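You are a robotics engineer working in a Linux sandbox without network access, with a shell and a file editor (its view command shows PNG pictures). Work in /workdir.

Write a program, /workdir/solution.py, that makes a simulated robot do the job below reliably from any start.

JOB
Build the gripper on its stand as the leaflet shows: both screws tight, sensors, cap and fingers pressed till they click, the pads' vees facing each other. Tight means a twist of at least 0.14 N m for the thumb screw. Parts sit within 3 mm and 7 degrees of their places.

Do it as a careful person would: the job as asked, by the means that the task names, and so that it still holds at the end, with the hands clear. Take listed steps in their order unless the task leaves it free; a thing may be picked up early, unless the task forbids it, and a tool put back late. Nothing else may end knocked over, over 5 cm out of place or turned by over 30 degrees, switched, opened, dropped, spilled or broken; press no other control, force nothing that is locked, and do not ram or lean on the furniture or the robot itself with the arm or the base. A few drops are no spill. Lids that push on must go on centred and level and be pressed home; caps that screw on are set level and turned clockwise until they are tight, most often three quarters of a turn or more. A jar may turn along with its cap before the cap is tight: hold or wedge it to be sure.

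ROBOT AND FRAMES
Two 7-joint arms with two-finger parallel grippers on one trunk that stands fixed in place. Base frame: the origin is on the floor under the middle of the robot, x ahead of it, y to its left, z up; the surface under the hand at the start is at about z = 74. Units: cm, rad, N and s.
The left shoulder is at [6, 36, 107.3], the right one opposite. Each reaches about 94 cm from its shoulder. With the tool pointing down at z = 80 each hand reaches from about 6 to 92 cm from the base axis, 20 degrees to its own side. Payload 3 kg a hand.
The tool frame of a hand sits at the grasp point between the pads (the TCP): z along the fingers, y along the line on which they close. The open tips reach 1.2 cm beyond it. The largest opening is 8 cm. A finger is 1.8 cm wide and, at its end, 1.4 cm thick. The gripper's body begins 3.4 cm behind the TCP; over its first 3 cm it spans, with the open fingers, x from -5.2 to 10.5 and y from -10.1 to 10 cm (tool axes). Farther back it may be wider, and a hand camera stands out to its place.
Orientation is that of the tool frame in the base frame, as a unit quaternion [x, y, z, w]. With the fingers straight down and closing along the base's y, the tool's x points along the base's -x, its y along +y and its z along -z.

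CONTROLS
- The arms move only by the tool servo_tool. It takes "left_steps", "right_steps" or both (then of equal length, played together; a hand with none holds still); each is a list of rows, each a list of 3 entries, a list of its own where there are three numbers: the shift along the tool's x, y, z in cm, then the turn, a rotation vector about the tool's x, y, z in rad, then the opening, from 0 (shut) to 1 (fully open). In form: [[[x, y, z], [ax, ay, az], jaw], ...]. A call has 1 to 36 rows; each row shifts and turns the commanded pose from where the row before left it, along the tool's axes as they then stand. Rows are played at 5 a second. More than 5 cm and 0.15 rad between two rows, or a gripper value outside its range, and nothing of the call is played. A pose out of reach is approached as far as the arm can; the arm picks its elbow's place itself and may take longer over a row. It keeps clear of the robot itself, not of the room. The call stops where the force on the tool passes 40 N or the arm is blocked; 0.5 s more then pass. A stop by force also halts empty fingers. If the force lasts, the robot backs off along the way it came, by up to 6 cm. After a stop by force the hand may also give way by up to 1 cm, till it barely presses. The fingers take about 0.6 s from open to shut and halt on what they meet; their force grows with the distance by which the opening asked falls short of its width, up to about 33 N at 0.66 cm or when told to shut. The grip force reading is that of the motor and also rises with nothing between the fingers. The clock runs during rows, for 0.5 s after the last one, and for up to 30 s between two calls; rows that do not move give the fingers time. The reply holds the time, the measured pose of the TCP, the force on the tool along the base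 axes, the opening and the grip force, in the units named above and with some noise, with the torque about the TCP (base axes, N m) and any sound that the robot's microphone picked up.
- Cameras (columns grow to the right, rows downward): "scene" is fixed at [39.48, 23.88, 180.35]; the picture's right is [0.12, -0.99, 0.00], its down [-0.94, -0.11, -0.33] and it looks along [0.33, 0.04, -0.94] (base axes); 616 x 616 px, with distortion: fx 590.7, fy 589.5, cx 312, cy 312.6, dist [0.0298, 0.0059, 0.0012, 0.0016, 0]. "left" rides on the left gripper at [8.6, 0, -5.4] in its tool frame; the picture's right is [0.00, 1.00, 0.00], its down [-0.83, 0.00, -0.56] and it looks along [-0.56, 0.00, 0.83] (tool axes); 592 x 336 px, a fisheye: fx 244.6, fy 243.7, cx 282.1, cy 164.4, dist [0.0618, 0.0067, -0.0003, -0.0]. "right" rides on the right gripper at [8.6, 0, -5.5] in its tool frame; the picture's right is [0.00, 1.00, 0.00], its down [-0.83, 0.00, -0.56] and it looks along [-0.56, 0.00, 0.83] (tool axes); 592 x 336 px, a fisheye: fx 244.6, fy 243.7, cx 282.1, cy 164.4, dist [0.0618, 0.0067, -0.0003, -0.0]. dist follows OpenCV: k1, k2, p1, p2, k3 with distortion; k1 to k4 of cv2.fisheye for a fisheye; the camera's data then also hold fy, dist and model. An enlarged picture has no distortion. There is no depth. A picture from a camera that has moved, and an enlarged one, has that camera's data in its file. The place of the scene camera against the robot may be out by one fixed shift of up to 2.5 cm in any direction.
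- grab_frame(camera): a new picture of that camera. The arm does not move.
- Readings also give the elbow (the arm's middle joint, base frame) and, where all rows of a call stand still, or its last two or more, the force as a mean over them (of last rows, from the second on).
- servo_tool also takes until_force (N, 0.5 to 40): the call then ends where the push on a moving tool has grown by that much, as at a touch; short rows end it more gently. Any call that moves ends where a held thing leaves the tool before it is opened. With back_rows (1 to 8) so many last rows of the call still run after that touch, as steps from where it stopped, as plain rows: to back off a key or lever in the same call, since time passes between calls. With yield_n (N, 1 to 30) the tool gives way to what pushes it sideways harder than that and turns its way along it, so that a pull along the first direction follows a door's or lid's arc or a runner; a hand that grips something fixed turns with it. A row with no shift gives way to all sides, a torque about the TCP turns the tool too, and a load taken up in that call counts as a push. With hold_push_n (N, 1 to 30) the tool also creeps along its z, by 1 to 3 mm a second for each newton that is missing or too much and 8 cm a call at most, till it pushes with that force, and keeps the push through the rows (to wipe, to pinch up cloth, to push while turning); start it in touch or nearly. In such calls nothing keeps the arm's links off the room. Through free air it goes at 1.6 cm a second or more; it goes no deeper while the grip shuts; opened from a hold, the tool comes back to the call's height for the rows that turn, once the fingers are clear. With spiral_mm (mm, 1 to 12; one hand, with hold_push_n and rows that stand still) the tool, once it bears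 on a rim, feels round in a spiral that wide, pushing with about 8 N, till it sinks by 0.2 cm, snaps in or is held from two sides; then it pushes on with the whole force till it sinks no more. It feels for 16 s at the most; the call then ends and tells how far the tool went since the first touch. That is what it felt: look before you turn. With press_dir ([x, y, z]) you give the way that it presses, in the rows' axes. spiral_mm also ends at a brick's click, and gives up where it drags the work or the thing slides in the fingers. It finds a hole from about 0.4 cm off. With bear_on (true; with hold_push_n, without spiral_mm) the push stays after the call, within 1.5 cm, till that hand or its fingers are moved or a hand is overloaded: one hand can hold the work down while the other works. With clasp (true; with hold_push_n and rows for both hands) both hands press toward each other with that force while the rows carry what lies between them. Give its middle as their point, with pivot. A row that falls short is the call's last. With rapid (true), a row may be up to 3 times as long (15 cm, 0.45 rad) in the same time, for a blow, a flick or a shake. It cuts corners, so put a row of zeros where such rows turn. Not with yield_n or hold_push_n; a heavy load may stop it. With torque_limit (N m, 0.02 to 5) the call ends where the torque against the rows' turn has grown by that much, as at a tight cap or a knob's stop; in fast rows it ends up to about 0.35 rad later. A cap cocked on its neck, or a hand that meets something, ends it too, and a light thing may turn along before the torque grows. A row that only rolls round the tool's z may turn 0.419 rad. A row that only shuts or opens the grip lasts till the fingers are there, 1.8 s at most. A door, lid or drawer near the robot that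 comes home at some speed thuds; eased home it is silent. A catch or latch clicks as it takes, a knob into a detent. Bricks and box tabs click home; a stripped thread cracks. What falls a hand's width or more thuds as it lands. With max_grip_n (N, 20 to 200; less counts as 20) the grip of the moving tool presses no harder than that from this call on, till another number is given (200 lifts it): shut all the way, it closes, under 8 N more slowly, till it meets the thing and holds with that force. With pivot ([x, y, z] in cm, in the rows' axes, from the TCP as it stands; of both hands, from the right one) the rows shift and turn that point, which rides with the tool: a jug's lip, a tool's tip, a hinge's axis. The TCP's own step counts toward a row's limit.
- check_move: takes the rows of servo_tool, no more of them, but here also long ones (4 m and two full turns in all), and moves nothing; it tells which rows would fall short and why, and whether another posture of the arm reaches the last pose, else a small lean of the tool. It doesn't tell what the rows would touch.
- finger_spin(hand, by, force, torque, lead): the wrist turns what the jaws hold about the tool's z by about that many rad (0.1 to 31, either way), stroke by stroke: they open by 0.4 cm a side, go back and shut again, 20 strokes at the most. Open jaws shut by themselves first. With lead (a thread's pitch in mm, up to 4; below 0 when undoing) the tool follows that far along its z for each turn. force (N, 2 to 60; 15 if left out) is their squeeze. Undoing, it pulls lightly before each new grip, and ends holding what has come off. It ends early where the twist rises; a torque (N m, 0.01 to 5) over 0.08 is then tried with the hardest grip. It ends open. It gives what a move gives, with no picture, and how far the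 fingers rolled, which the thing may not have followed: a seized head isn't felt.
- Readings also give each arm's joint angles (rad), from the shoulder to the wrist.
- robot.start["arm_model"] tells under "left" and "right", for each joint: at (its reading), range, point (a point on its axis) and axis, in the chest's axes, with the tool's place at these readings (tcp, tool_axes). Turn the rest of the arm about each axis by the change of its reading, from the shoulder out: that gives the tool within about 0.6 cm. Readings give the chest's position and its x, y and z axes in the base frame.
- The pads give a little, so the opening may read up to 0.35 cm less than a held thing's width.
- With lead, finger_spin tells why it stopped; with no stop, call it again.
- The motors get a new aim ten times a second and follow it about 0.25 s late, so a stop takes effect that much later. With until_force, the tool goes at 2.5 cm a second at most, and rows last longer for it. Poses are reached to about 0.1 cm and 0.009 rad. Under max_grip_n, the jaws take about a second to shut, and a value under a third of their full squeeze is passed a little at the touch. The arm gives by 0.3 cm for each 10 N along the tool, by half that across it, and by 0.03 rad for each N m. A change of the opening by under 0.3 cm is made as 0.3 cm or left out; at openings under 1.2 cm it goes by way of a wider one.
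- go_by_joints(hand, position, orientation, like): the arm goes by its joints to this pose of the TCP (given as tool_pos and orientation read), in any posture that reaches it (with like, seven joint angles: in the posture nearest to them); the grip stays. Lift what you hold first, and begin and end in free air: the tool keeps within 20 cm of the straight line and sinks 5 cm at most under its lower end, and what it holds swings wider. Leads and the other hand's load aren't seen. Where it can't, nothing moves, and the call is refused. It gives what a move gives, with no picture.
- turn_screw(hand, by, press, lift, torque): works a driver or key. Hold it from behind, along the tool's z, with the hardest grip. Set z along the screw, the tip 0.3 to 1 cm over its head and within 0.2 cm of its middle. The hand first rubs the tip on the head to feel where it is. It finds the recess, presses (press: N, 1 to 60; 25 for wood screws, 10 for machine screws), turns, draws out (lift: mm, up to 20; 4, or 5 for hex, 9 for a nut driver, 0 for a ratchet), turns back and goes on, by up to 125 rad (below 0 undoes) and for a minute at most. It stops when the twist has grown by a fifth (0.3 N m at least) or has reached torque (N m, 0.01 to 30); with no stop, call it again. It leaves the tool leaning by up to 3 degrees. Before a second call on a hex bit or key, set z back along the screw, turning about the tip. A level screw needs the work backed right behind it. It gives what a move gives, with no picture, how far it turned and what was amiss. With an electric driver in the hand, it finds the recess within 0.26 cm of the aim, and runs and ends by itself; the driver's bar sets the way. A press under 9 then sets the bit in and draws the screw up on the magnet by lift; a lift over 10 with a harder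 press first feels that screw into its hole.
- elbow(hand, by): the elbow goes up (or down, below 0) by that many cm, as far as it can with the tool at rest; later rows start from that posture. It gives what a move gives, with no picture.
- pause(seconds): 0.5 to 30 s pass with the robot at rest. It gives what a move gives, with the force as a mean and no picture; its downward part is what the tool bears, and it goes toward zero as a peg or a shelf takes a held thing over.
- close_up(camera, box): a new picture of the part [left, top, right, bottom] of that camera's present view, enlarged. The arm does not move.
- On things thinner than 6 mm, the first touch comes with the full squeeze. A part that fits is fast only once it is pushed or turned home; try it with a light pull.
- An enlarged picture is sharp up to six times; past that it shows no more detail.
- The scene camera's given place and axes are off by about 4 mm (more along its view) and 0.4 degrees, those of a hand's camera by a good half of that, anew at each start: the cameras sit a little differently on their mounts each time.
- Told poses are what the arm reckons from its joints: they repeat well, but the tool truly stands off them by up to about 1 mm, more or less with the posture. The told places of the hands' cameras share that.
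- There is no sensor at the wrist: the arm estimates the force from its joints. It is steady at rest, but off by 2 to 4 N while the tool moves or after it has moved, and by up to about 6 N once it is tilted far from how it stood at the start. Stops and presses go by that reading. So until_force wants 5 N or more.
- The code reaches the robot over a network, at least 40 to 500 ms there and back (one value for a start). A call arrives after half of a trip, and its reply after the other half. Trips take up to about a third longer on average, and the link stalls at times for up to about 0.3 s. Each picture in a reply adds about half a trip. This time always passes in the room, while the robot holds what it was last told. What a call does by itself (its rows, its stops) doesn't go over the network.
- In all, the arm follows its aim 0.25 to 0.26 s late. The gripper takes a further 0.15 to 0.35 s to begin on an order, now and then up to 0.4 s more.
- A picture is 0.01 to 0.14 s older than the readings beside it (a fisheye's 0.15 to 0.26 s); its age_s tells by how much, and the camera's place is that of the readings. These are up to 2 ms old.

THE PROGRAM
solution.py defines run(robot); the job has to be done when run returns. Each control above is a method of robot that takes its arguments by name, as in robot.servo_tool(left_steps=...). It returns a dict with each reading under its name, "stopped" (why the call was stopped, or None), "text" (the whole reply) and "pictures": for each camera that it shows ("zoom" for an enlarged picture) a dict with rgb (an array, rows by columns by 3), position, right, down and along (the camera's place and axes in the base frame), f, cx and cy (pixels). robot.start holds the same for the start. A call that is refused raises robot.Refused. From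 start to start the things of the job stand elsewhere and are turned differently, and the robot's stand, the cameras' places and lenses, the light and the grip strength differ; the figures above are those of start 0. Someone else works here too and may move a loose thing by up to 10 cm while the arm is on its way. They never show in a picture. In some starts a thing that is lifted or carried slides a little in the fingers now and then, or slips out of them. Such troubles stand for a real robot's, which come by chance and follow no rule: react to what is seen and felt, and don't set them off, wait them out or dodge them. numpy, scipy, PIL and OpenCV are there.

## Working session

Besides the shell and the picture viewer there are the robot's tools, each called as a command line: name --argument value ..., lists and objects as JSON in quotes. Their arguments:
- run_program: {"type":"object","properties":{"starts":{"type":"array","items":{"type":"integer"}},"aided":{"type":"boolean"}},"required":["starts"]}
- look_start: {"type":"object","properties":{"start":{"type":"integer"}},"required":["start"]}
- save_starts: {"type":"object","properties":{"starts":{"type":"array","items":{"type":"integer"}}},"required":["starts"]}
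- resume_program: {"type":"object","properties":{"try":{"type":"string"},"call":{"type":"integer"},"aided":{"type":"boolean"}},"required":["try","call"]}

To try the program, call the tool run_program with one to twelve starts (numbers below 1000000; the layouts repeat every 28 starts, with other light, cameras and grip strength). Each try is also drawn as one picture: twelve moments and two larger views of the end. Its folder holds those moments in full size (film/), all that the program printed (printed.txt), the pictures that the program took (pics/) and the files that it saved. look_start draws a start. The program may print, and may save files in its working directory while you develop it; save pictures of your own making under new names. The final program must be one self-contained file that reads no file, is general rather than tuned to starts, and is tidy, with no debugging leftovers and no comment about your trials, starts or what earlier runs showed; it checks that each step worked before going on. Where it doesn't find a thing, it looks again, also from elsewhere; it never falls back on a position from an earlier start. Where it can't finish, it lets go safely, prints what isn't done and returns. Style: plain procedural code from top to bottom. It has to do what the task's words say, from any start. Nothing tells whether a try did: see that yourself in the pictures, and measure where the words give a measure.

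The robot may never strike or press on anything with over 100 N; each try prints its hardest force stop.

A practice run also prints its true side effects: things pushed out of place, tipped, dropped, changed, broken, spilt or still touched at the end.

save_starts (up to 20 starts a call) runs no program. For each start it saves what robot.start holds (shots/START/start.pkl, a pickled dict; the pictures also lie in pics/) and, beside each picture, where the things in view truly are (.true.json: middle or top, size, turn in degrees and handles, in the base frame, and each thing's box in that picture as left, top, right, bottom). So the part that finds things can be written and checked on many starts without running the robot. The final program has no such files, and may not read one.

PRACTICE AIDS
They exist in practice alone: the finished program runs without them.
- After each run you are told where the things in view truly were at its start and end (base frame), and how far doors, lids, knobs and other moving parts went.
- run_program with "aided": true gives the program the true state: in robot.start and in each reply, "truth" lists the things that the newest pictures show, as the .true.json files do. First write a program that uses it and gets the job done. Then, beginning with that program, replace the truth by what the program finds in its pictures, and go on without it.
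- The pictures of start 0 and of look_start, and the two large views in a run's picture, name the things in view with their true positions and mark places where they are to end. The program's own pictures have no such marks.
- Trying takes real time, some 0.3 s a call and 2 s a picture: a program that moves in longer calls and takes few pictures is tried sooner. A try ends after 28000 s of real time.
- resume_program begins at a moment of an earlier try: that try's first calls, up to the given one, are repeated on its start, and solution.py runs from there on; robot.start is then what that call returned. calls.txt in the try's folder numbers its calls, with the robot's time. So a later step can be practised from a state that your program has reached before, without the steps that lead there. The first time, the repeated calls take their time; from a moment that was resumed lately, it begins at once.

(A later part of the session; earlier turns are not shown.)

run_program --starts '[114,118,119,120,121,122,123,124,125,126]'

```text
start 114: the program ran to its end; ended at 588 s after 199 calls; force stops 0; side effects: none; picture: runs/032_start114/film.png
truly, at the start (base frame, cm): gripper housing middle [73.6, 35.1, 76.4], turned -84.0 degrees; steel piston middle [65.2, 22.7, 75.8], turned 76.0 degrees; brass bush middle [84.9, 26.1, 74.5], turned -102.0 degrees; red wedge middle [88.8, 41.5, 74.6], turned 82.0 degrees; base jaw middle [86.1, 1.1, 75.6], turned -112.0 degrees; orange vee pad middle [78.3, -14.6, 74.9], turned 73.0 degrees; base jaw middle [63.1, -4.5, 75.6], turned 33.0 degrees; orange vee pad middle [60.9, -15.4, 74.9], turned 31.0 degrees; cover plate middle [64.6, 48.6, 74.2], turned -88.0 degrees; blue finger middle [65.8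, 6.2, 74.9], turned -153.0 degrees; blue finger middle [64.8, 16.4, 74.9], turned -111.0 degrees; thumb screw middle [83.2, -20.4, 74.7], turned -168.0 degrees; yellow sensor middle [65.5, -26.7, 74.6], turned -119.0 degrees; thumb screw middle [87.3, 5.1, 74.8], turned -167.0 degrees; yellow sensor middle [59.9, -23.7, 74.6], turned 85.0 degrees; grease cap middle [71.7, -21.0, 77.0], turned -90.0 degrees
truly, at the end (base frame, cm): gripper housing middle [75.4, 13.7, 80.0], turned 106.0 degrees; steel piston middle [65.2, 22.7, 75.8], turned 76.0 degrees; brass bush middle [84.9, 26.1, 74.5], turned -102.0 degrees; red wedge middle [88.8, 41.5, 74.6], turned 82.0 degrees; base jaw middle [79.6, -5.0, 75.6], turned -90.0 degrees; orange vee pad middle [78.3, -14.6, 74.9], turned 73.0 degrees; base jaw middle [63.1, -4.5, 75.6], turned 33.0 degrees; orange vee pad middle [60.9, -15.4, 74.9], turned 31.0 degrees; cover plate middle [64.6, 48.6, 74.2], turned -88.0 degrees; blue finger middle [65.8, 6.2, 74.9], turned -153.0 degrees; blue finger middle [64.8, 16.4, 74.9], turned -111.0 degrees; thumb screw middle [83.2, -20.4, 74.7], turned -168.0 degrees; yellow sensor middle [65.5, -26.7, 74.6], turned -119.0 degrees; thumb screw middle [79.8, 2.7, 74.8], turned -157.0 degrees; yellow sensor middle [59.9, -23.7, 74.6], turned 85.0 degrees; grease cap middle [71.7, -21.0, 77.0], turned -90.0 degrees
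Setback: the housing slipped out of the fingers
Setback: no housing is to be seen
Setback: no housing is to be seen
Setback: the housing is not where it was
Setback: no housing is to be seen
Setback: no housing is to be seen
Setback: no housing is to be seen
Not finished (no housing is to be seen). Still to be mounted: housing, piston, bush, wedge, first jaw, second jaw, cover, first screw, second screw, cap, first sensor, second sensor, first finger, second finger, first pad, second pad.

start 118: the program ran to its end; ended at 1282 s after 470 calls; force stops 0; side effects: none; picture: runs/032_start118/film.png
truly, at the start (base frame, cm): gripper housing middle [84.7, 36.8, 76.4], turned 94.0 degrees; steel piston middle [65.2, -1.9, 75.8], turned 74.0 degrees; brass bush middle [60.2, 1.6, 74.5], turned 59.0 degrees; red wedge middle [55.8, 5.6, 74.6], turned 87.0 degrees; base jaw middle [67.7, 21.3, 75.6], turned -32.0 degrees; orange vee pad middle [80.9, 7.5, 74.9], turned -87.0 degrees; base jaw middle [77.5, -5.2, 75.6], turned -167.0 degrees; orange vee pad middle [81.3, -10.4, 74.9], turned -112.0 degrees; cover plate middle [60.8, 41.6, 74.2], turned -118.0 degrees; blue finger middle [67.1, 13.8, 74.9], turned -121.0 degrees; blue finger middle [60.9, -23.7, 74.9], turned 77.0 degrees; thumb screw middle [69.7, -13.0, 74.8], turned -109.0 degrees; yellow sensor middle [78.4, -16.0, 74.6], turned 154.0 degrees; thumb screw middle [80.3, -27.0, 74.8], turned -101.0 degrees; yellow sensor middle [72.2, -21.8, 74.6], turned -129.0 degrees; grease cap middle [66.7, -31.0, 77.0], turned -90.0 degrees
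truly, at the end (base frame, cm): gripper housing middle [72.0, 5.0, 79.4], turned -91.0 degrees; steel piston middle [72.0, 5.0, 79.8], turned -62.0 degrees; brass bush middle [72.0, 5.0, 79.9], turned -131.0 degrees; red wedge middle [72.0, 5.1, 81.0], turned 89.0 degrees; base jaw middle [72.0, 2.2, 82.0], turned -91.0 degrees; orange vee pad middle [72.0, 2.5, 87.9], turned -90.0 degrees; base jaw middle [72.1, 7.9, 82.0], turned 89.0 degrees; orange vee pad middle [72.1, 7.6, 87.9], turned 90.0 degrees; cover plate middle [72.1, 5.1, 82.0], turned 89.0 degrees; blue finger middle [72.1, 7.9, 85.4], turned 90.0 degrees; blue finger middle [72.0, 2.3, 85.4], turned -90.0 degrees; thumb screw middle [74.0, 0.8, 83.0], turned 98.0 degrees; yellow sensor middle [69.9, 0.9, 82.2], turned -95.0 degrees; thumb screw middle [70.0, 9.3, 83.0], turned 67.0 degrees; yellow sensor middle [74.1, 9.2, 82.2], turned 178.0 degrees; grease cap middle [72.0, 5.0, 82.7], turned 106.0 degrees
Setback: the piston slipped out of the fingers
Setback: the screw is not where it was
Setback: the sensor slipped out of the fingers
Setback: the sensor is not where it was
Setback: the sensor slipped out of the fingers
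Setback: the finger slipped out of the fingers
The gripper is built.

start 119: the program ran to its end; ended at 1000 s after 350 calls; force stops 0; side effects: none; picture: runs/032_start119/film.png
truly, at the start (base frame, cm): gripper housing middle [56.3, 24.9, 76.4], turned 80.0 degrees; steel piston middle [64.4, 39.5, 75.8], turned -81.0 degrees; brass bush middle [59.9, 44.2, 74.5], turned -62.0 degrees; red wedge middle [64.6, 21.3, 74.6], turned 47.0 degrees; base jaw middle [59.8, 13.2, 75.6], turned -7.0 degrees; orange vee pad middle [59.7, 6.5, 74.9], turned -47.0 degrees; base jaw middle [74.1, -1.2, 75.6], turned -8.0 degrees; orange vee pad middle [79.1, 23.0, 74.9], turned -144.0 degrees; cover plate middle [77.7, 46.8, 74.2], turned -106.0 degrees; blue finger middle [64.2, 28.4, 74.9], turned 113.0 degrees; blue finger middle [76.7, 30.4, 74.9], turned -135.0 degrees; thumb screw middle [74.4, 32.1, 74.7], turned 34.0 degrees; yellow sensor middle [76.4, -12.2, 74.6], turned 68.0 degrees; thumb screw middle [54.2, -10.8, 74.8], turned -38.0 degrees; yellow sensor middle [58.1, -2.3, 74.6], turned 61.0 degrees; grease cap middle [66.7, -16.0, 77.0], turned -90.0 degrees
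truly, at the end (base frame, cm): gripper housing middle [72.0, 20.0, 79.4], turned -91.0 degrees; steel piston middle [72.0, 20.0, 79.8], turned 82.0 degrees; brass bush middle [72.0, 20.0, 79.9], turned 103.0 degrees; red wedge middle [72.0, 19.9, 81.0], turned -91.0 degrees; base jaw middle [72.0, 22.8, 82.0], turned 89.0 degrees; orange vee pad middle [72.1, 22.6, 87.9], turned 89.0 degrees; base jaw middle [72.0, 17.0, 82.0], turned -91.0 degrees; orange vee pad middle [72.1, 17.2, 87.9], turned -91.0 degrees; cover plate middle [72.0, 20.0, 82.0], turned 89.0 degrees; blue finger middle [72.0, 17.1, 85.4], turned -90.0 degrees; blue finger middle [72.0, 22.7, 85.4], turned 89.0 degrees; thumb screw middle [70.0, 24.2, 83.0], turned 10.0 degrees; yellow sensor middle [69.9, 15.8, 82.2], turned 179.0 degrees; thumb screw middle [74.0, 15.8, 83.0], turned 104.0 degrees; yellow sensor middle [74.1, 24.2, 82.2], turned 76.0 degrees; grease cap middle [72.0, 20.0, 82.7], turned -136.0 degrees
The gripper is built.

start 120: the program ran to its end; ended at 1039 s after 368 calls; force stops 1, the hardest at 40 N; side effects: none; picture: runs/032_start120/film.png
truly, at the start (base frame, cm): gripper housing middle [80.4, 23.6, 76.4], turned -99.0 degrees; steel piston middle [56.5, 15.4, 75.8], turned -38.0 degrees; brass bush middle [64.7, 41.3, 74.5], turned -35.0 degrees; red wedge middle [60.7, 24.2, 74.6], turned -133.0 degrees; base jaw middle [62.3, 8.7, 75.6], turned 166.0 degrees; orange vee pad middle [81.1, -21.7, 74.9], turned 27.0 degrees; base jaw middle [56.2, -19.8, 75.6], turned 166.0 degrees; orange vee pad middle [62.3, 3.7, 74.9], turned 76.0 degrees; cover plate middle [82.9, 40.9, 74.2], turned -116.0 degrees; blue finger middle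 [74.3, -21.6, 74.9], turned -139.0 degrees; blue finger middle [56.7, -30.6, 74.9], turned -126.0 degrees; thumb screw middle [66.5, -36.0, 74.8], turned -113.0 degrees; yellow sensor middle [73.3, -9.5, 74.6], turned -162.0 degrees; thumb screw middle [75.7, -28.3, 74.8], turned -14.0 degrees; yellow sensor middle [81.9, 8.0, 74.6], turned -134.0 degrees; grease cap middle [66.7, -26.0, 77.0], turned -90.0 degrees
truly, at the end (base frame, cm): gripper housing middle [72.0, 10.0, 79.4], turned 90.0 degrees; steel piston middle [72.0, 10.0, 79.8], turned -101.0 degrees; brass bush middle [72.0, 10.0, 79.9], turned 137.0 degrees; red wedge middle [72.0, 10.0, 81.0], turned 90.0 degrees; base jaw middle [72.1, 12.9, 82.0], turned 90.0 degrees; orange vee pad middle [72.1, 12.6, 87.9], turned 89.0 degrees; base jaw middle [72.1, 7.1, 82.0], turned -90.0 degrees; orange vee pad middle [72.0, 7.4, 87.9], turned -89.0 degrees; cover plate middle [72.1, 10.1, 82.0], turned 90.0 degrees; blue finger middle [72.1, 7.2, 85.4], turned -90.0 degrees; blue finger middle [72.1, 12.8, 85.4], turned 179.0 degrees; thumb screw middle [70.0, 14.2, 83.0], turned 42.0 degrees; yellow sensor middle [70.0, 5.8, 82.2], turned 166.0 degrees; thumb screw middle [74.1, 5.8, 83.0], turned -157.0 degrees; yellow sensor middle [74.1, 14.2, 82.2], turned 64.0 degrees; grease cap middle [72.0, 10.0, 82.7], turned 37.0 degrees
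Setback: the bush sits too badly in the fingers
Setback: the cap sits too badly in the fingers
The gripper is built.

start 121: the program ran to its end; ended at 1095 s after 396 calls; force stops 0; side effects: none; picture: runs/032_start121/film.png
truly, at the start (base frame, cm): gripper housing middle [75.4, 33.5, 76.4], turned 125.0 degrees; steel piston middle [66.5, 28.2, 75.8], turned -3.0 degrees; brass bush middle [58.6, 36.2, 74.5], turned -120.0 degrees; red wedge middle [63.7, 11.0, 74.6], turned 88.0 degrees; base jaw middle [58.4, -7.0, 75.6], turned 171.0 degrees; orange vee pad middle [78.5, 21.8, 74.9], turned -128.0 degrees; base jaw middle [76.1, -22.4, 75.6], turned -133.0 degrees; orange vee pad middle [64.0, 19.1, 74.9], turned 11.0 degrees; cover plate middle [78.3, 48.5, 74.2], turned -75.0 degrees; blue finger middle [73.5, 1.3, 74.9], turned 81.0 degrees; blue finger middle [57.5, 2.1, 74.9], turned 74.0 degrees; thumb screw middle [81.5, -3.9, 74.7], turned -146.0 degrees; yellow sensor middle [77.4, -15.8, 74.6], turned 103.0 degrees; thumb screw middle [83.0, 8.1, 74.8], turned -21.0 degrees; yellow sensor middle [72.0, -8.7, 74.6], turned -65.0 degrees; grease cap middle [66.7, -21.0, 77.0], turned -90.0 degrees
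truly, at the end (base frame, cm): gripper housing middle [72.0, 15.0, 79.4], turned 90.0 degrees; steel piston middle [72.0, 15.0, 79.8], turned 105.0 degrees; brass bush middle [72.0, 15.0, 79.9], turned 60.0 degrees; red wedge middle [72.0, 15.0, 81.0], turned 90.0 degrees; base jaw middle [72.1, 12.0, 82.0], turned -90.0 degrees; orange vee pad middle [72.1, 17.6, 87.9], turned 90.0 degrees; base jaw middle [72.1, 17.8, 82.0], turned 90.0 degrees; orange vee pad middle [72.1, 12.3, 87.9], turned -90.0 degrees; cover plate middle [72.0, 14.9, 82.0], turned 90.0 degrees; blue finger middle [72.1, 12.1, 85.4], turned -90.0 degrees; blue finger middle [72.1, 17.8, 85.4], turned 90.0 degrees; thumb screw middle [70.0, 19.2, 83.0], turned 88.0 degrees; yellow sensor middle [69.9, 10.8, 82.2], turned -88.0 degrees; thumb screw middle [74.0, 10.8, 83.0], turned -46.0 degrees; yellow sensor middle [74.1, 19.2, 82.2], turned 65.0 degrees; grease cap middle [72.0, 15.0, 82.7], turned 137.0 degrees
Setback: the cover slipped out of the fingers
Setback: the screw slipped out of the fingers
The gripper is built.

start 122: the program ran to its end; ended at 1017 s after 365 calls; force stops 0; side effects: none; picture: runs/032_start122/film.png
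truly, at the start (base frame, cm): gripper housing middle [72.0, 25.1, 76.4], turned -103.0 degrees; steel piston middle [73.2, 14.0, 75.8], turned 42.0 degrees; brass bush middle [84.7, 26.2, 74.5], turned 126.0 degrees; red wedge middle [68.0, 14.8, 74.6], turned 54.0 degrees; base jaw middle [66.7, 3.5, 75.6], turned -46.0 degrees; orange vee pad middle [65.8, -2.3, 74.9], turned -162.0 degrees; base jaw middle [78.8, -14.7, 75.6], turned 144.0 degrees; orange vee pad middle [64.6, -7.2, 74.9], turned -117.0 degrees; cover plate middle [87.0, 40.8, 74.2], turned -128.0 degrees; blue finger middle [63.1, -21.3, 74.9], turned -158.0 degrees; blue finger middle [63.9, -33.6, 74.9], turned 38.0 degrees; thumb screw middle [84.3, -31.8, 74.8], turned -68.0 degrees; yellow sensor middle [61.5, 9.2, 74.6], turned -137.0 degrees; thumb screw middle [60.7, -5.5, 74.7], turned 81.0 degrees; yellow sensor middle [80.7, -21.8, 74.6], turned -112.0 degrees; grease cap middle [71.7, -31.0, 77.0], turned -90.0 degrees
truly, at the end (base frame, cm): gripper housing middle [77.0, 5.0, 79.4], turned 89.0 degrees; steel piston middle [77.0, 5.0, 79.8], turned -51.0 degrees; brass bush middle [77.0, 5.0, 79.9], turned -51.0 degrees; red wedge middle [77.0, 4.9, 81.0], turned -91.0 degrees; base jaw middle [76.9, 2.0, 82.0], turned -91.0 degrees; orange vee pad middle [65.8, -2.3, 74.9], turned -162.0 degrees; base jaw middle [77.0, 7.7, 82.0], turned 89.0 degrees; orange vee pad middle [64.6, -7.2, 74.9], turned -117.0 degrees; cover plate middle [77.0, 5.0, 82.0], turned 89.0 degrees; blue finger middle [63.1, -21.3, 74.9], turned -158.0 degrees; blue finger middle [63.9, -33.6, 74.9], turned 38.0 degrees; thumb screw middle [75.0, 9.2, 83.0], turned 67.0 degrees; yellow sensor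 middle [61.5, 9.2, 74.6], turned -137.0 degrees; thumb screw middle [79.0, 0.8, 83.0], turned 120.0 degrees; yellow sensor middle [80.7, -21.8, 74.6], turned -112.0 degrees; grease cap middle [79.6, -31.4, 74.8], turned -180.0 degrees
Setback: the bush slipped out of the fingers
Setback: the right hand fell short
Setback: the cap slipped out of the fingers
Setback: the cap slipped out of the fingers
Not finished (too many tries). Still to be mounted: cap, first sensor, second sensor, first finger, second finger, first pad, second pad.

start 123: the program ran to its end; ended at 964 s after 341 calls; force stops 0; side effects: none; picture: runs/032_start123/film.png
truly, at the start (base frame, cm): gripper housing middle [71.9, 21.6, 76.4], turned -100.0 degrees; steel piston middle [74.8, 30.6, 75.8], turned -144.0 degrees; brass bush middle [62.9, 35.7, 74.5], turned -25.0 degrees; red wedge middle [63.2, 23.4, 74.6], turned 170.0 degrees; base jaw middle [58.8, 13.9, 75.6], turned 42.0 degrees; orange vee pad middle [77.4, -22.0, 74.9], turned 72.0 degrees; base jaw middle [76.4, -5.7, 75.6], turned 71.0 degrees; orange vee pad middle [61.4, -33.7, 74.9], turned 71.0 degrees; cover plate middle [81.9, 42.2, 74.2], turned -87.0 degrees; blue finger middle [61.4, -4.1, 74.9], turned -51.0 degrees; blue finger middle [71.7, -11.9, 74.9], turned -155.0 degrees; thumb screw middle [58.9, 3.1, 74.7], turned 113.0 degrees; yellow sensor middle [60.1, -11.2, 74.6], turned 101.0 degrees; thumb screw middle [77.5, -34.8, 74.7], turned -158.0 degrees; yellow sensor middle [70.5, -27.9, 74.6], turned -153.0 degrees; grease cap middle [66.7, -31.0, 77.0], turned -90.0 degrees
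truly, at the end (base frame, cm): gripper housing middle [72.0, 5.0, 79.4], turned 89.0 degrees; steel piston middle [72.0, 4.9, 79.8], turned 33.0 degrees; brass bush middle [72.0, 4.9, 79.9], turned 140.0 degrees; red wedge middle [72.0, 4.9, 81.0], turned 90.0 degrees; base jaw middle [72.0, 2.0, 82.0], turned -90.0 degrees; orange vee pad middle [72.0, 2.2, 87.9], turned -90.0 degrees; base jaw middle [72.0, 8.0, 82.0], turned 89.0 degrees; orange vee pad middle [72.0, 7.7, 87.9], turned 88.0 degrees; cover plate middle [72.0, 5.0, 82.0], turned 89.0 degrees; blue finger middle [72.0, 8.0, 85.4], turned 179.0 degrees; blue finger middle [72.0, 2.1, 85.4], turned -91.0 degrees; thumb screw middle [70.0, 9.2, 83.0], turned 68.0 degrees; yellow sensor middle [69.9, 0.8, 82.2], turned 162.0 degrees; thumb screw middle [74.0, 0.8, 83.0], turned 82.0 degrees; yellow sensor middle [74.1, 9.2, 82.2], turned 124.0 degrees; grease cap middle [72.0, 5.0, 82.7], turned 123.0 degrees
The gripper is built.

start 124: the program ran to its end; ended at 1035 s after 366 calls; force stops 2, the hardest at 40 N; side effects: none; picture: runs/032_start124/film.png
truly, at the start (base frame, cm): gripper housing middle [80.2, 18.2, 76.4], turned 108.0 degrees; steel piston middle [59.0, 15.8, 75.8], turned 165.0 degrees; brass bush middle [80.0, 30.7, 74.5], turned 119.0 degrees; red wedge middle [63.8, 31.6, 74.6], turned 67.0 degrees; base jaw middle [60.7, 5.7, 75.6], turned 131.0 degrees; orange vee pad middle [82.8, -15.6, 74.9], turned 66.0 degrees; base jaw middle [84.3, 1.2, 75.6], turned -12.0 degrees; orange vee pad middle [83.6, -10.7, 74.9], turned 159.0 degrees; cover plate middle [79.8, 41.7, 74.2], turned -112.0 degrees; blue finger middle [82.1, -26.8, 74.9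], turned 110.0 degrees; blue finger middle [78.6, -41.4, 74.9], turned 167.0 degrees; thumb screw middle [53.5, -16.1, 74.7], turned -180.0 degrees; yellow sensor middle [77.1, -15.3, 74.6], turned 23.0 degrees; thumb screw middle [55.8, 7.5, 74.8], turned -121.0 degrees; yellow sensor middle [62.5, -1.6, 74.6], turned -90.0 degrees; grease cap middle [66.7, -31.0, 77.0], turned -90.0 degrees
truly, at the end (base frame, cm): gripper housing middle [72.0, 5.0, 79.4], turned 91.0 degrees; steel piston middle [72.0, 5.0, 79.8], turned -10.0 degrees; brass bush middle [72.0, 5.0, 79.9], turned -72.0 degrees; red wedge middle [72.0, 4.9, 81.0], turned -89.0 degrees; base jaw middle [72.0, 7.8, 82.0], turned 92.0 degrees; orange vee pad middle [72.0, 2.4, 87.9], turned -90.0 degrees; base jaw middle [72.0, 2.1, 82.0], turned -89.0 degrees; orange vee pad middle [72.0, 7.5, 87.9], turned 91.0 degrees; cover plate middle [72.0, 5.0, 82.0], turned 91.0 degrees; blue finger middle [72.0, 2.1, 85.4], turned -89.0 degrees; blue finger middle [72.0, 7.7, 85.4], turned -179.0 degrees; thumb screw middle [74.1, 0.9, 83.0], turned 112.0 degrees; yellow sensor middle [70.0, 0.8, 82.2], turned -123.0 degrees; thumb screw middle [69.9, 9.2, 83.0], turned 2.0 degrees; yellow sensor middle [74.0, 9.3, 82.2], turned 96.0 degrees; grease cap middle [72.0, 5.0, 82.7], turned -84.0 degrees
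Setback: the jaw slipped out of the fingers
Setback: the sensor slipped out of the fingers
The gripper is built.

start 125: the program ran to its end; ended at 982 s after 322 calls; force stops 0; side effects: none; picture: runs/032_start125/film.png
truly, at the start (base frame, cm): gripper housing middle [82.0, 29.4, 76.4], turned -83.0 degrees; steel piston middle [81.5, -9.0, 75.8], turned 151.0 degrees; brass bush middle [60.8, 5.1, 74.5], turned 59.0 degrees; red wedge middle [77.1, 13.4, 74.6], turned 129.0 degrees; base jaw middle [72.9, -25.7, 75.6], turned -18.0 degrees; orange vee pad middle [79.7, -33.3, 74.9], turned -92.0 degrees; base jaw middle [76.0, -39.4, 75.6], turned -62.0 degrees; orange vee pad middle [58.0, -22.8, 74.9], turned 66.0 degrees; cover plate middle [71.2, 27.3, 75.4], turned -87.0 degrees; blue finger middle [62.6, -8.1, 74.9], turned 16.0 degrees; blue finger middle [79.9, -17.1, 74.9], turned -103.0 degrees; thumb screw middle [56.1, -35.8, 74.8], turned -107.0 degrees; yellow sensor middle [57.6, -12.8, 74.6], turned 159.0 degrees; thumb screw middle [55.7, -1.4, 74.8], turned -108.0 degrees; yellow sensor middle [72.6, -46.9, 74.6], turned 175.0 degrees; grease cap middle [66.7, -41.0, 77.0], turned -90.0 degrees
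truly, at the end (base frame, cm): gripper housing middle [72.0, -5.0, 79.4], turned -90.0 degrees; steel piston middle [72.0, -4.9, 79.8], turned -33.0 degrees; brass bush middle [72.0, -5.0, 79.9], turned -135.0 degrees; red wedge middle [72.1, -4.9, 81.0], turned 90.0 degrees; base jaw middle [72.1, -2.1, 82.0], turned 90.0 degrees; orange vee pad middle [72.1, -7.7, 87.9], turned -91.0 degrees; base jaw middle [72.1, -7.9, 82.0], turned -90.0 degrees; orange vee pad middle [72.1, -2.4, 87.9], turned 89.0 degrees; cover plate middle [72.1, -5.0, 82.0], turned -90.0 degrees; blue finger middle [72.1, -2.2, 85.4], turned 89.0 degrees; blue finger middle [72.1, -7.9, 85.4], turned -90.0 degrees; thumb screw middle [70.0, -0.8, 83.0], turned 20.0 degrees; yellow sensor middle [74.1, -0.8, 82.2], turned 74.0 degrees; thumb screw middle [74.0, -9.2, 83.0], turned 11.0 degrees; yellow sensor middle [69.9, -9.2, 82.2], turned -94.0 degrees; grease cap middle [72.0, -5.0, 82.7], turned -93.0 degrees
The gripper is built.

start 126: the program ran to its end; ended at 1101 s after 365 calls; force stops 0; side effects: none; picture: runs/032_start126/film.png
truly, at the start (base frame, cm): gripper housing middle [61.6, 34.9, 76.4], turned -132.0 degrees; steel piston middle [61.8, 13.0, 75.8], turned -97.0 degrees; brass bush middle [72.7, 37.8, 74.5], turned 61.0 degrees; red wedge middle [88.7, 44.4, 74.6], turned -27.0 degrees; base jaw middle [79.1, 4.7, 75.6], turned -23.0 degrees; orange vee pad middle [59.6, -21.8, 74.9], turned 17.0 degrees; base jaw middle [56.1, 5.3, 75.6], turned 149.0 degrees; orange vee pad middle [61.8, 4.5, 74.9], turned 57.0 degrees; cover plate middle [71.5, 52.5, 75.4], turned -84.0 degrees; blue finger middle [63.1, 23.9, 74.9], turned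 71.0 degrees; blue finger middle [76.2, -11.8, 74.9], turned 99.0 degrees; thumb screw middle [78.5, -2.9, 74.7], turned -178.0 degrees; yellow sensor middle [58.9, -6.9, 74.6], turned -149.0 degrees; thumb screw middle [80.7, -21.4, 74.8], turned -99.0 degrees; yellow sensor middle [61.2, -12.4, 74.6], turned 71.0 degrees; grease cap middle [66.7, -16.0, 77.0], turned -90.0 degrees
truly, at the end (base frame, cm): gripper housing middle [72.0, 20.0, 79.4], turned 90.0 degrees; steel piston middle [72.1, 20.1, 79.8], turned 77.0 degrees; brass bush middle [72.1, 20.0, 79.9], turned -131.0 degrees; red wedge middle [72.0, 20.1, 81.0], turned -90.0 degrees; base jaw middle [72.0, 22.9, 82.0], turned 90.0 degrees; orange vee pad middle [72.1, 17.5, 87.9], turned -90.0 degrees; base jaw middle [72.1, 17.2, 82.0], turned -90.0 degrees; orange vee pad middle [72.1, 22.6, 87.9], turned 90.0 degrees; cover plate middle [72.1, 20.1, 82.0], turned 90.0 degrees; blue finger middle [72.0, 22.8, 85.4], turned 90.0 degrees; blue finger middle [72.1, 17.3, 85.4], turned 180.0 degrees; thumb screw middle [70.0, 24.2, 83.0], turned 28.0 degrees; yellow sensor middle [70.0, 15.8, 82.2], turned -98.0 degrees; thumb screw middle [74.1, 15.8, 83.0], turned 60.0 degrees; yellow sensor middle [74.1, 24.2, 82.2], turned 60.0 degrees; grease cap middle [72.0, 20.0, 82.7], turned -19.0 degrees
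Setback: the finger is not where it was
The gripper is built.
```

```bash
cd /workdir; cut -c1-200 runs/032_start114/log.txt | tail -60; ls runs/032_start114 | tr '\n' ' '
```

```text
29:1 missing []
29:1 >> moving the jaw left (jaw 0 2.80 x 0 27) [79.7 -4.93]
31:1 look jaw (.79 .79) [-.05 .11 0. ] TRUE None
33:2 at part [-.03 -.04 -.08] False
34:2 width .95 1.45
39:2 >> moving the screw left (screw 0 1.95 z 180 117) [78.04 3.46]
41:2 look screw (.51 .51) [ .05 -.01 .01] TRUE None
43:3 at part [.05 0. 0. ] False
44:3 width 3.78 3.94
50:3 >> housing left (housing 0 3.90 y 0 0)
52:3 look housing (.83 .83) [-.05 .05 -.04] TRUE None
54:4 at part [-.05 -.03 .02] False
55:4 width 5.59 5.60
57:4 ** servo_tool [] row 31 (left hand): the held thing left the tool; the commanded pose is now the measured one
57:4 !! SETBACK the housing slipped out of the fingers [76.89 14.71 84.86]
63:6 refit housing [ .29 -.02 0. ] .04 .38 383
63:6 refit housing [ 0. -.12 0. ] 1.62 .07 448
63:6 in seat? (.03 .00) TRUE None
81:6 refit housing [ .34 -.03 0. ] .06 .37 383
81:6 refit housing [ .04 -.06 0. ] 5.95 .21 409
81:6 in seat? (-.03 .00) TRUE None
81:6 missing ['housing']
81:6 !! SETBACK no housing is to be seen [76.94 15.07 94.48]
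87:8 refit housing [.32 .03 0. ] .00 .38 383
87:8 refit housing [ 0. -.07 0. ] 1.58 .08 436
87:8 in seat? (-.00 .00) TRUE None
105:8 refit housing [ .34 -.01 0. ] .03 .37 383
105:8 refit housing [ .03 -.05 0. ] 5.83 .20 417
105:8 in seat? (-.04 .00) TRUE None
105:8 missing ['housing']
105:8 !! SETBACK no housing is to be seen [76.97 15.08 94.55]
111:10 refit housing [.33 .02 0. ] .02 .38 383
111:10 refit housing [ .06 .32 -.01] 4.39 .17 428
111:10 in seat? (-.02 .00) TRUE None
124:10 missing []
124:10 >> moving the housing right (housing 0 2.40 z 0 -180) [ 79.7 -32.6]
126:10 look housing (-.02 .38) [-4.16 -1.69 -.39] TRUE None
126:11 !! SETBACK the housing is not where it was [55.02 9.48 81.83]
132:13 in seat? () TRUE None
149:13 refit housing [ .33 -.03 0. ] .03 .38 383
149:13 refit housing [ .03 -.05 0. ] 5.90 .20 418
149:13 in seat? (-.02 .00) TRUE None
149:13 missing ['housing']
149:13 !! SETBACK no housing is to be seen [76.95 14.95 94.57]
155:15 refit housing [ .31 -0. 0. ] .01 .38 383
155:15 refit housing [ .03 -.07 0. ] 6.08 .21 414
155:15 in seat? (.00 .00) TRUE None
173:15 refit housing [ .33 -.01 0. ] .01 .37 383
173:15 refit housing [ .01 -.08 0. ] 5.97 .21 411
173:15 in seat? (-.03 .00) TRUE None
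173:15 missing ['housing']
173:15 !! SETBACK no housing is to be seen [76.96 14.9 94.54]
179:17 refit housing [ .33 -.03 0. ] .03 .38 383
179:17 refit housing [ .03 -.05 0. ] 6.04 .21 412
179:17 in seat? (-.03 .00) TRUE None
197:17 refit housing [ .37 -.02 0. ] .01 .37 383
197:17 refit housing [ .02 -.07 0. ] 5.86 .20 418
197:17 in seat? (-.10 .00) TRUE None
197:17 missing ['housing']
197:17 !! SETBACK no housing is to be seen [77.01 14.88 94.55]
calls.txt film film.png k_round_063_4.pkl k_round_063_5.pkl k_round_087_6.pkl k_round_087_7.pkl k_round_111_8.pkl k_round_111_9.pkl k_round_132_11.pkl k_round_132_12.pkl k_round_155_13.pkl k_round_155_14.pkl k_round_179_15.pkl k_round_179_16.pkl log.txt pics printed.txt solution.py state_029_survey.pkl v001.jpg v002.jpg v003.jpg v004.jpg v005.jpg v006.jpg v007.jpg v008.jpg v009.jpg v010.jpg v011.jpg v012.jpg v013.jpg v014.jpg v015.jpg v016.jpg 
```

```bash
cd /workdir; grep -n 'cap' runs/032_start122/log.txt | head -3; cut -c1-200 runs/032_start122/log.txt | tail -n 95; cat pk.py
```

```text
141:202:35 >> cap right (cap 0 1.10 y 0 -7)
142:205:35 look cap (.87 .87) [-0. -.14 .02] TRUE None
148:224:38 >> cap right (cap 0 1.10 y 0 -7)
186:33 entry [-.05 .07 1.62]
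187:33 down [0. .05 .69] [-3.4 2.2 4.5] []
192:33 refit cover [ .01 .02 -.03] .51 .95 208
192:33 refit screw [.01 .04 0. ] .06 .55 93
192:33 refit screw [ .12 -.14 0. ] .05 .67 93
192:33 refit screw [ .14 -.13 0. ] -.01 .32 93
192:33 confirm screw .58 .35 [ .15 -.15 0. ] TRUE None
195:34 spin [-.24 .19 -.3 ] ['fingers rolled: 18.675', 'strokes: 7']
196:34 spin [-.17 .11 -.48] ['fingers rolled: 14.137', 'strokes: 7', 'stopped: TIGHT']
202:34 refit cover [-.02 0. 0. ] -.37 .98 214
202:34 refit screw [-.05 -.19 0. ] .00 .29 96
202:34 refit screw [ .08 .03 -0. ] -.04 .18 94
202:34 refit screw [-.18 .15 -0. ] .01 .59 92
202:34 confirm screw .48 0 [-.16 .16 -0. ] TRUE None
202:35 >> cap right (cap 0 1.10 y 0 -7)
205:35 look cap (.87 .87) [-0. -.14 .02] TRUE None
207:36 at part [-.01 .05 0. ] False
208:36 width 1.49 1.60
210:36 !! SETBACK the right hand fell short [75.65 -4.19 90.06]
214:36 untangle right [ 65. -81. -67. 143. -67. 96. 30.]
224:38 missing []
224:38 >> cap right (cap 0 1.10 y 0 -7)
226:38 look cap (.73 .73) [ .08 -.14 -.02] TRUE None
228:39 at part [ .02 -0. -.02] False
229:39 width 1.49 1.60
231:39 ** servo_tool ['heard: thud'] row 29 (right hand): the held thing left the tool; the commanded pose is now the measured one
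231:39 !! SETBACK the cap slipped out of the fingers [77.22 -.38 90.03]
235:40 missing []
235:40 >> moving the cap right (cap 0 .79 z 0 -51) [ 79.21 -13.18]
238:40 look cap (.61 .61) [-.05 -.05 -.01] TRUE None
240:41 at part [ .01 .02 -.04] False
241:41 width 1.57 1.58
243:41 ** servo_tool [] row 25 (right hand): the held thing left the tool; the commanded pose is now the measured one
243:41 !! SETBACK the cap slipped out of the fingers [ 79.46 -12.52 78.29]
249:43 missing []
249:43 >> cap right (cap 0 1.10 y 0 -7)
251:43 look cap (.26 .51) [-.01 -.06 -.01] TRUE None
251:44 >> moving the cap right (cap 0 1.10 y 0 -90) [ 78.81 -30. ]
253:44 look cap (.57 .57) [ .01 .03 -.01] TRUE None
255:45 at part [-.01 .04 -.01] False
256:45 width 1.48 1.60
261:45 >> moving the cap right (cap 0 1.10 y 0 -90) [ 78.81 -30. ]
263:45 look cap (.50 .52) [-.09 -.01 -.03] TRUE None
263:46 >> cap right (cap 0 1.10 y 0 -7)
265:46 look cap (.49 .64) [ .31 -.03 .02] TRUE None
265:47 >> moving the cap right (cap 0 1.10 y 0 76) [ 79.6 -32.5]
267:47 look cap (.78 .78) [ .11 0. -.02] TRUE None
269:48 at part [ .01 0. -.02] False
270:48 width 1.48 1.60
275:48 >> cap right (cap 0 1.10 y 0 -7)
277:48 look cap (.55 .59) [ .02 -.52 -0. ] TRUE None
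277:49 >> moving the cap right (cap 0 1.10 y 0 70) [ 79.6 -32.5]
279:49 look cap (.53 .59) [-.05 -.06 -.02] TRUE None
279:50 >> moving the cap right (cap 0 1.10 y 0 160) [ 79.6 -30.79]
281:50 look cap (.59 .59) [ .13 -.03 .01] TRUE None
283:51 at part [-.01 -.01 -.03] False
284:51 width 1.49 1.60
290:51 >> moving the cap right (cap 0 1.10 y 0 76) [ 79.6 -32.5]
292:51 look cap (.84 .84) [ .11 -.54 -.01] TRUE None
292:52 >> moving the cap right (cap 0 1.10 y 0 76) [ 79.6 -32.5]
294:52 look cap (.84 .84) [-0. -.03 0. ] TRUE None
296:53 at part [ .09 .05 -.01] False
297:53 width 1.48 1.60
302:53 >> cap right (cap 0 1.10 y 0 -7)
304:53 look cap (.04 .68) [-.07 .86 0. ] TRUE None
304:54 >> moving the cap right (cap 0 1.10 y 0 76) [ 79.6 -32.5]
306:54 look cap (.84 .84) [ .01 .02 -.02] TRUE None
308:55 at part [-.03 -.01 -.01] False
309:55 width 1.48 1.60
314:55 >> cap right (cap 0 1.10 y 0 -7)
316:55 look cap (.04 .68) [ .01 .83 -.01] TRUE None
316:56 >> moving the cap right (cap 0 1.10 y 0 76) [ 79.6 -32.5]
318:56 look cap (.83 .83) [.02 .02 0. ] TRUE None
320:57 at part [-.01 .02 -.05] False
321:57 width 1.48 1.60
326:57 >> cap right (cap 0 1.10 y 0 -7)
328:57 look cap (.03 .67) [ .16 .97 -.02] TRUE None
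328:58 >> moving the cap right (cap 0 1.10 y 0 76) [ 79.6 -32.5]
330:58 look cap (.82 .82) [-.02 .02 -.01] TRUE None
332:59 at part [ .01 -.02 .03] False
333:59 width 1.48 1.60
338:59 >> cap right (cap 0 1.10 y 0 -7)
340:59 look cap (.02 .67) [ .11 .89 -.02] TRUE None
340:60 >> moving the cap right (cap 0 1.10 y 0 76) [ 79.6 -32.5]
342:60 look cap (.83 .83) [-.02 .01 0. ] TRUE None
344:61 at part [ .01 -.05 .01] False
345:61 width 1.48 1.60
350:61 >> cap right (cap 0 1.10 y 0 -7)
352:61 look cap (.03 .67) [-.02 .97 -0. ] TRUE None
352:62 >> moving the cap right (cap 0 1.10 y 0 76) [ 79.6 -32.5]
354:62 look cap (.83 .83) [-.04 .04 -.01] TRUE None
356:63 at part [-.01 -.03 .01] False
357:63 width 1.48 1.60
362:63 >> cap right (cap 0 1.10 y 0 -7)
364:63 look cap (.04 .66) [ .07 1.08 -.02] TRUE None
import sys
from PIL import Image,ImageDraw
# pk.py cols size run:start:n,n ...
cols,s=int(sys.argv[1]),int(sys.argv[2]); F=[]
for a in sys.argv[3:]:
    r,st,ns=a.split(':'); F+=[('%s/%s'%(st,n),'/workdir/runs/%s_start%s/v%03d.jpg'%(r,st,int(n))) for n in ns.split(',')]
W=Image.new('RGB',(s*cols,s*((len(F)+cols-1)//cols)))
for i,(t,f) in enumerate(F):
    im=Image.open(f).resize((s,s),Image.LANCZOS); ImageDraw.Draw(im).text((3,3),t,fill=(255,255,0)); W.paste(im,(s*(i%cols),s*(i//cols)))
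W.save('/workdir/pics/m0.png')
```

```bash
cd /workdir; python3 pk.py 4 400 032:114:3,4,5,10 032:122:40,42,43,44,45,46,47,48,52,53,54,55
```

```text
(no output)
```

View /workdir/pics/m0.png

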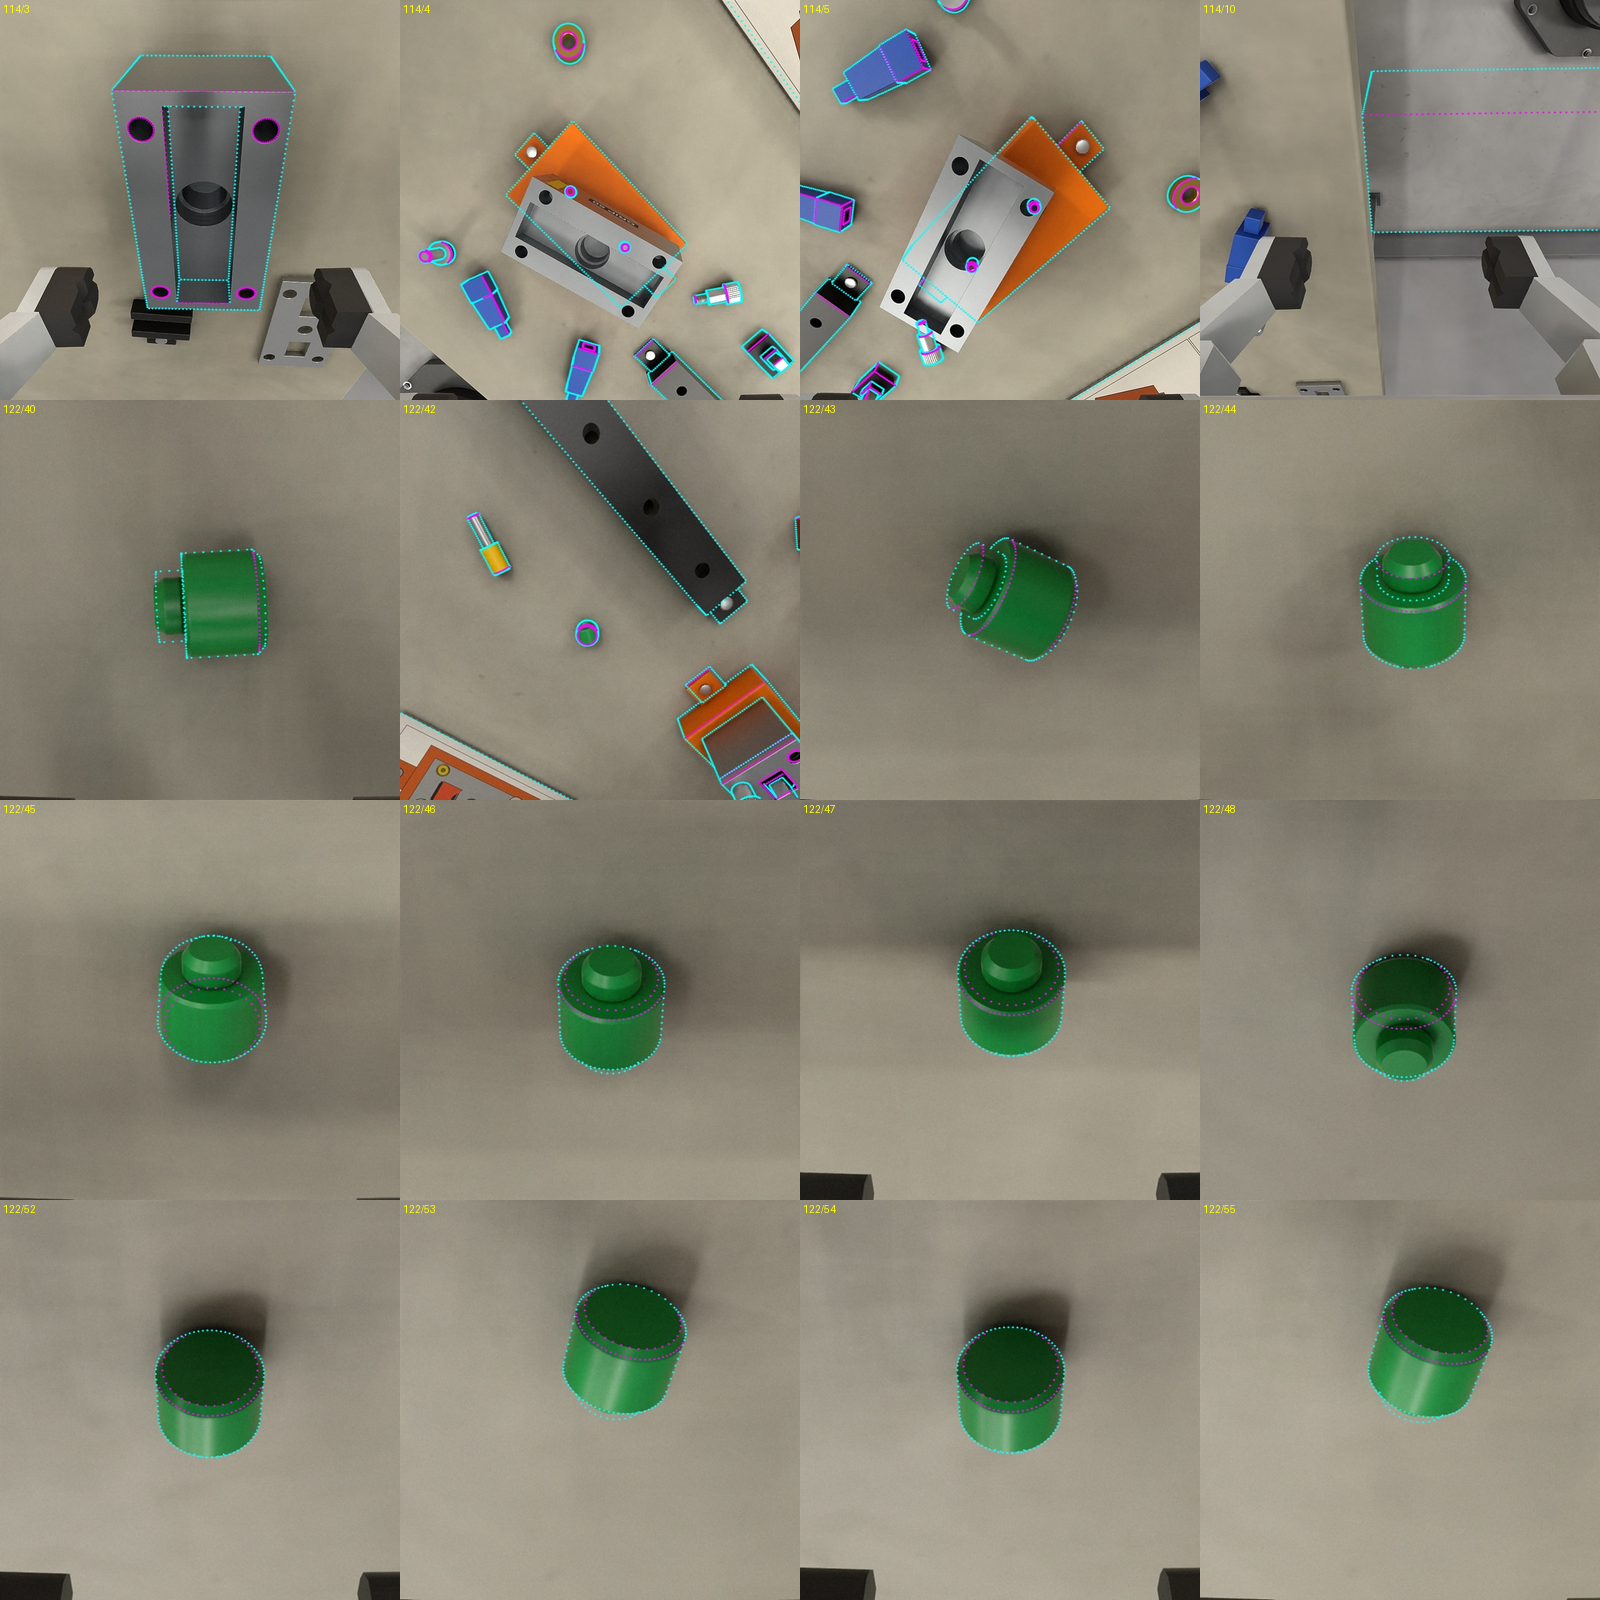

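```bash
cd /workdir; cat off.py; ls runs/032_start122/pics | tail -5; cat runs/032_start122/pics/$(ls runs/032_start122/pics | grep json | tail -1); grep -h "slipped" runs/0{26,27,28,29,30,31,32}_*/log.txt | grep SETBACK | awk '{print $5}' | sort | uniq -c
```

```text
import glob,pickle,json,sys,time
dbg=show=err=keep=dump=lambda *a,**k:None
exec(''.join(open(f).read() for f in sorted(glob.glob('src/[1-8]*.py'))))
from PIL import Image

for h,a in arms.items(): a['shoulder']=np.array([6,36*SIDE[h],107.3])
np.set_printoptions(precision=2,suppress=True,linewidth=170)
def draw(view,items,scale=1,others=()):
    im=np.ascontiguousarray(view['rgb'].clip(0,255).astype(np.uint8))
    if scale!=1: im=cv2.resize(im,None,fx=scale,fy=scale,interpolation=cv2.INTER_CUBIC)
    for shape,pose in items:
        idx,o=visible_edges(shape,pose,view['pose'][:3,3],[i for i in items if i[1] is not pose]+list(others))
        for p,oo in zip(project(view,apply(pose,shape['edges'][idx,:3])),o):
            p=(p+.5)*scale-.5
            if abs(p).max()<5000: cv2.circle(im,(int(p[0]*16),int(p[1]*16)),12,(0,255,255) if oo else (255,0,255),-1,cv2.LINE_AA,4)
    return im
def tile(ims,cols,s,out='pics/m0.png'):
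    W=Image.new('RGB',(s*cols,s*((len(ims)+cols-1)//cols)))
    for i,im in enumerate(ims):
        W.paste(Image.fromarray(im.clip(0,255).astype(np.uint8)).resize((s,s),Image.LANCZOS),(s*(i%cols),s*(i//cols)))
    W.save(out)
def revive(v):
    v=dict(v); v['rgb']=v['rgb'].astype(np.float32); v['tone']=cv2.GaussianBlur(np.sqrt(v['rgb']+4)*16,(0,0),0.9); v.setdefault('hand',[]); return v
def truth(n): return json.load(open('shots/%d/pics/000_scene.true.json'%n))['things']
def load(path):
    S=pickle.load(open(path,'rb')); world['things']=[]
    world['built']={}
    for k,p,l,b in S['things']:
        t=add_thing(k,p,l)
        if b or k=='stand': world['built'][b or k]=t
    world['area']=S['area']; world['front']=S['area'][0][0]-.5
    for h in arms: arms[h].update(S['arms'][h])
def kload(path):
    K=pickle.load(open(path,'rb')); v=dict(K['view']); v['rgb']=cv2.imdecode(v.pop('jpg'),1); v=revive(v)
    v['hand']=[(hand_shape(round(K['width'],1),False),K['tool_pose'])]
    world['things']=[]; world['built']={}; world['step']=K['step']
    for k,p,l in K['things']: add_thing(k,p,l)
    return K,v
def true_of(K,kind,m):
    C=[t for t in K['truth'] if t['name'].split()[-1].replace('plate','cover')==kind]
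    return min(C,key=lambda t:np.linalg.norm(t['centre']-m)) if C else None
398_zoom.png
400_zoom.json
400_zoom.png
410_zoom.json
410_zoom.png
{"position": [77.05, -23.06, 84.8], "right": [0.9634, 0.2682, -0.0007], "down": [0.2029, -0.7269, 0.6561], "along": [0.1754, -0.6322, -0.7547], "f": 1333.3, "cx": 299.4, "cy": 208.8, "age_s": 0.179}      1 bush
      2 cap
      6 cover
      4 finger
      1 housing
      8 jaw
      2 pad
      2 piston
      6 screw
      5 sensor
      5 wedge
```

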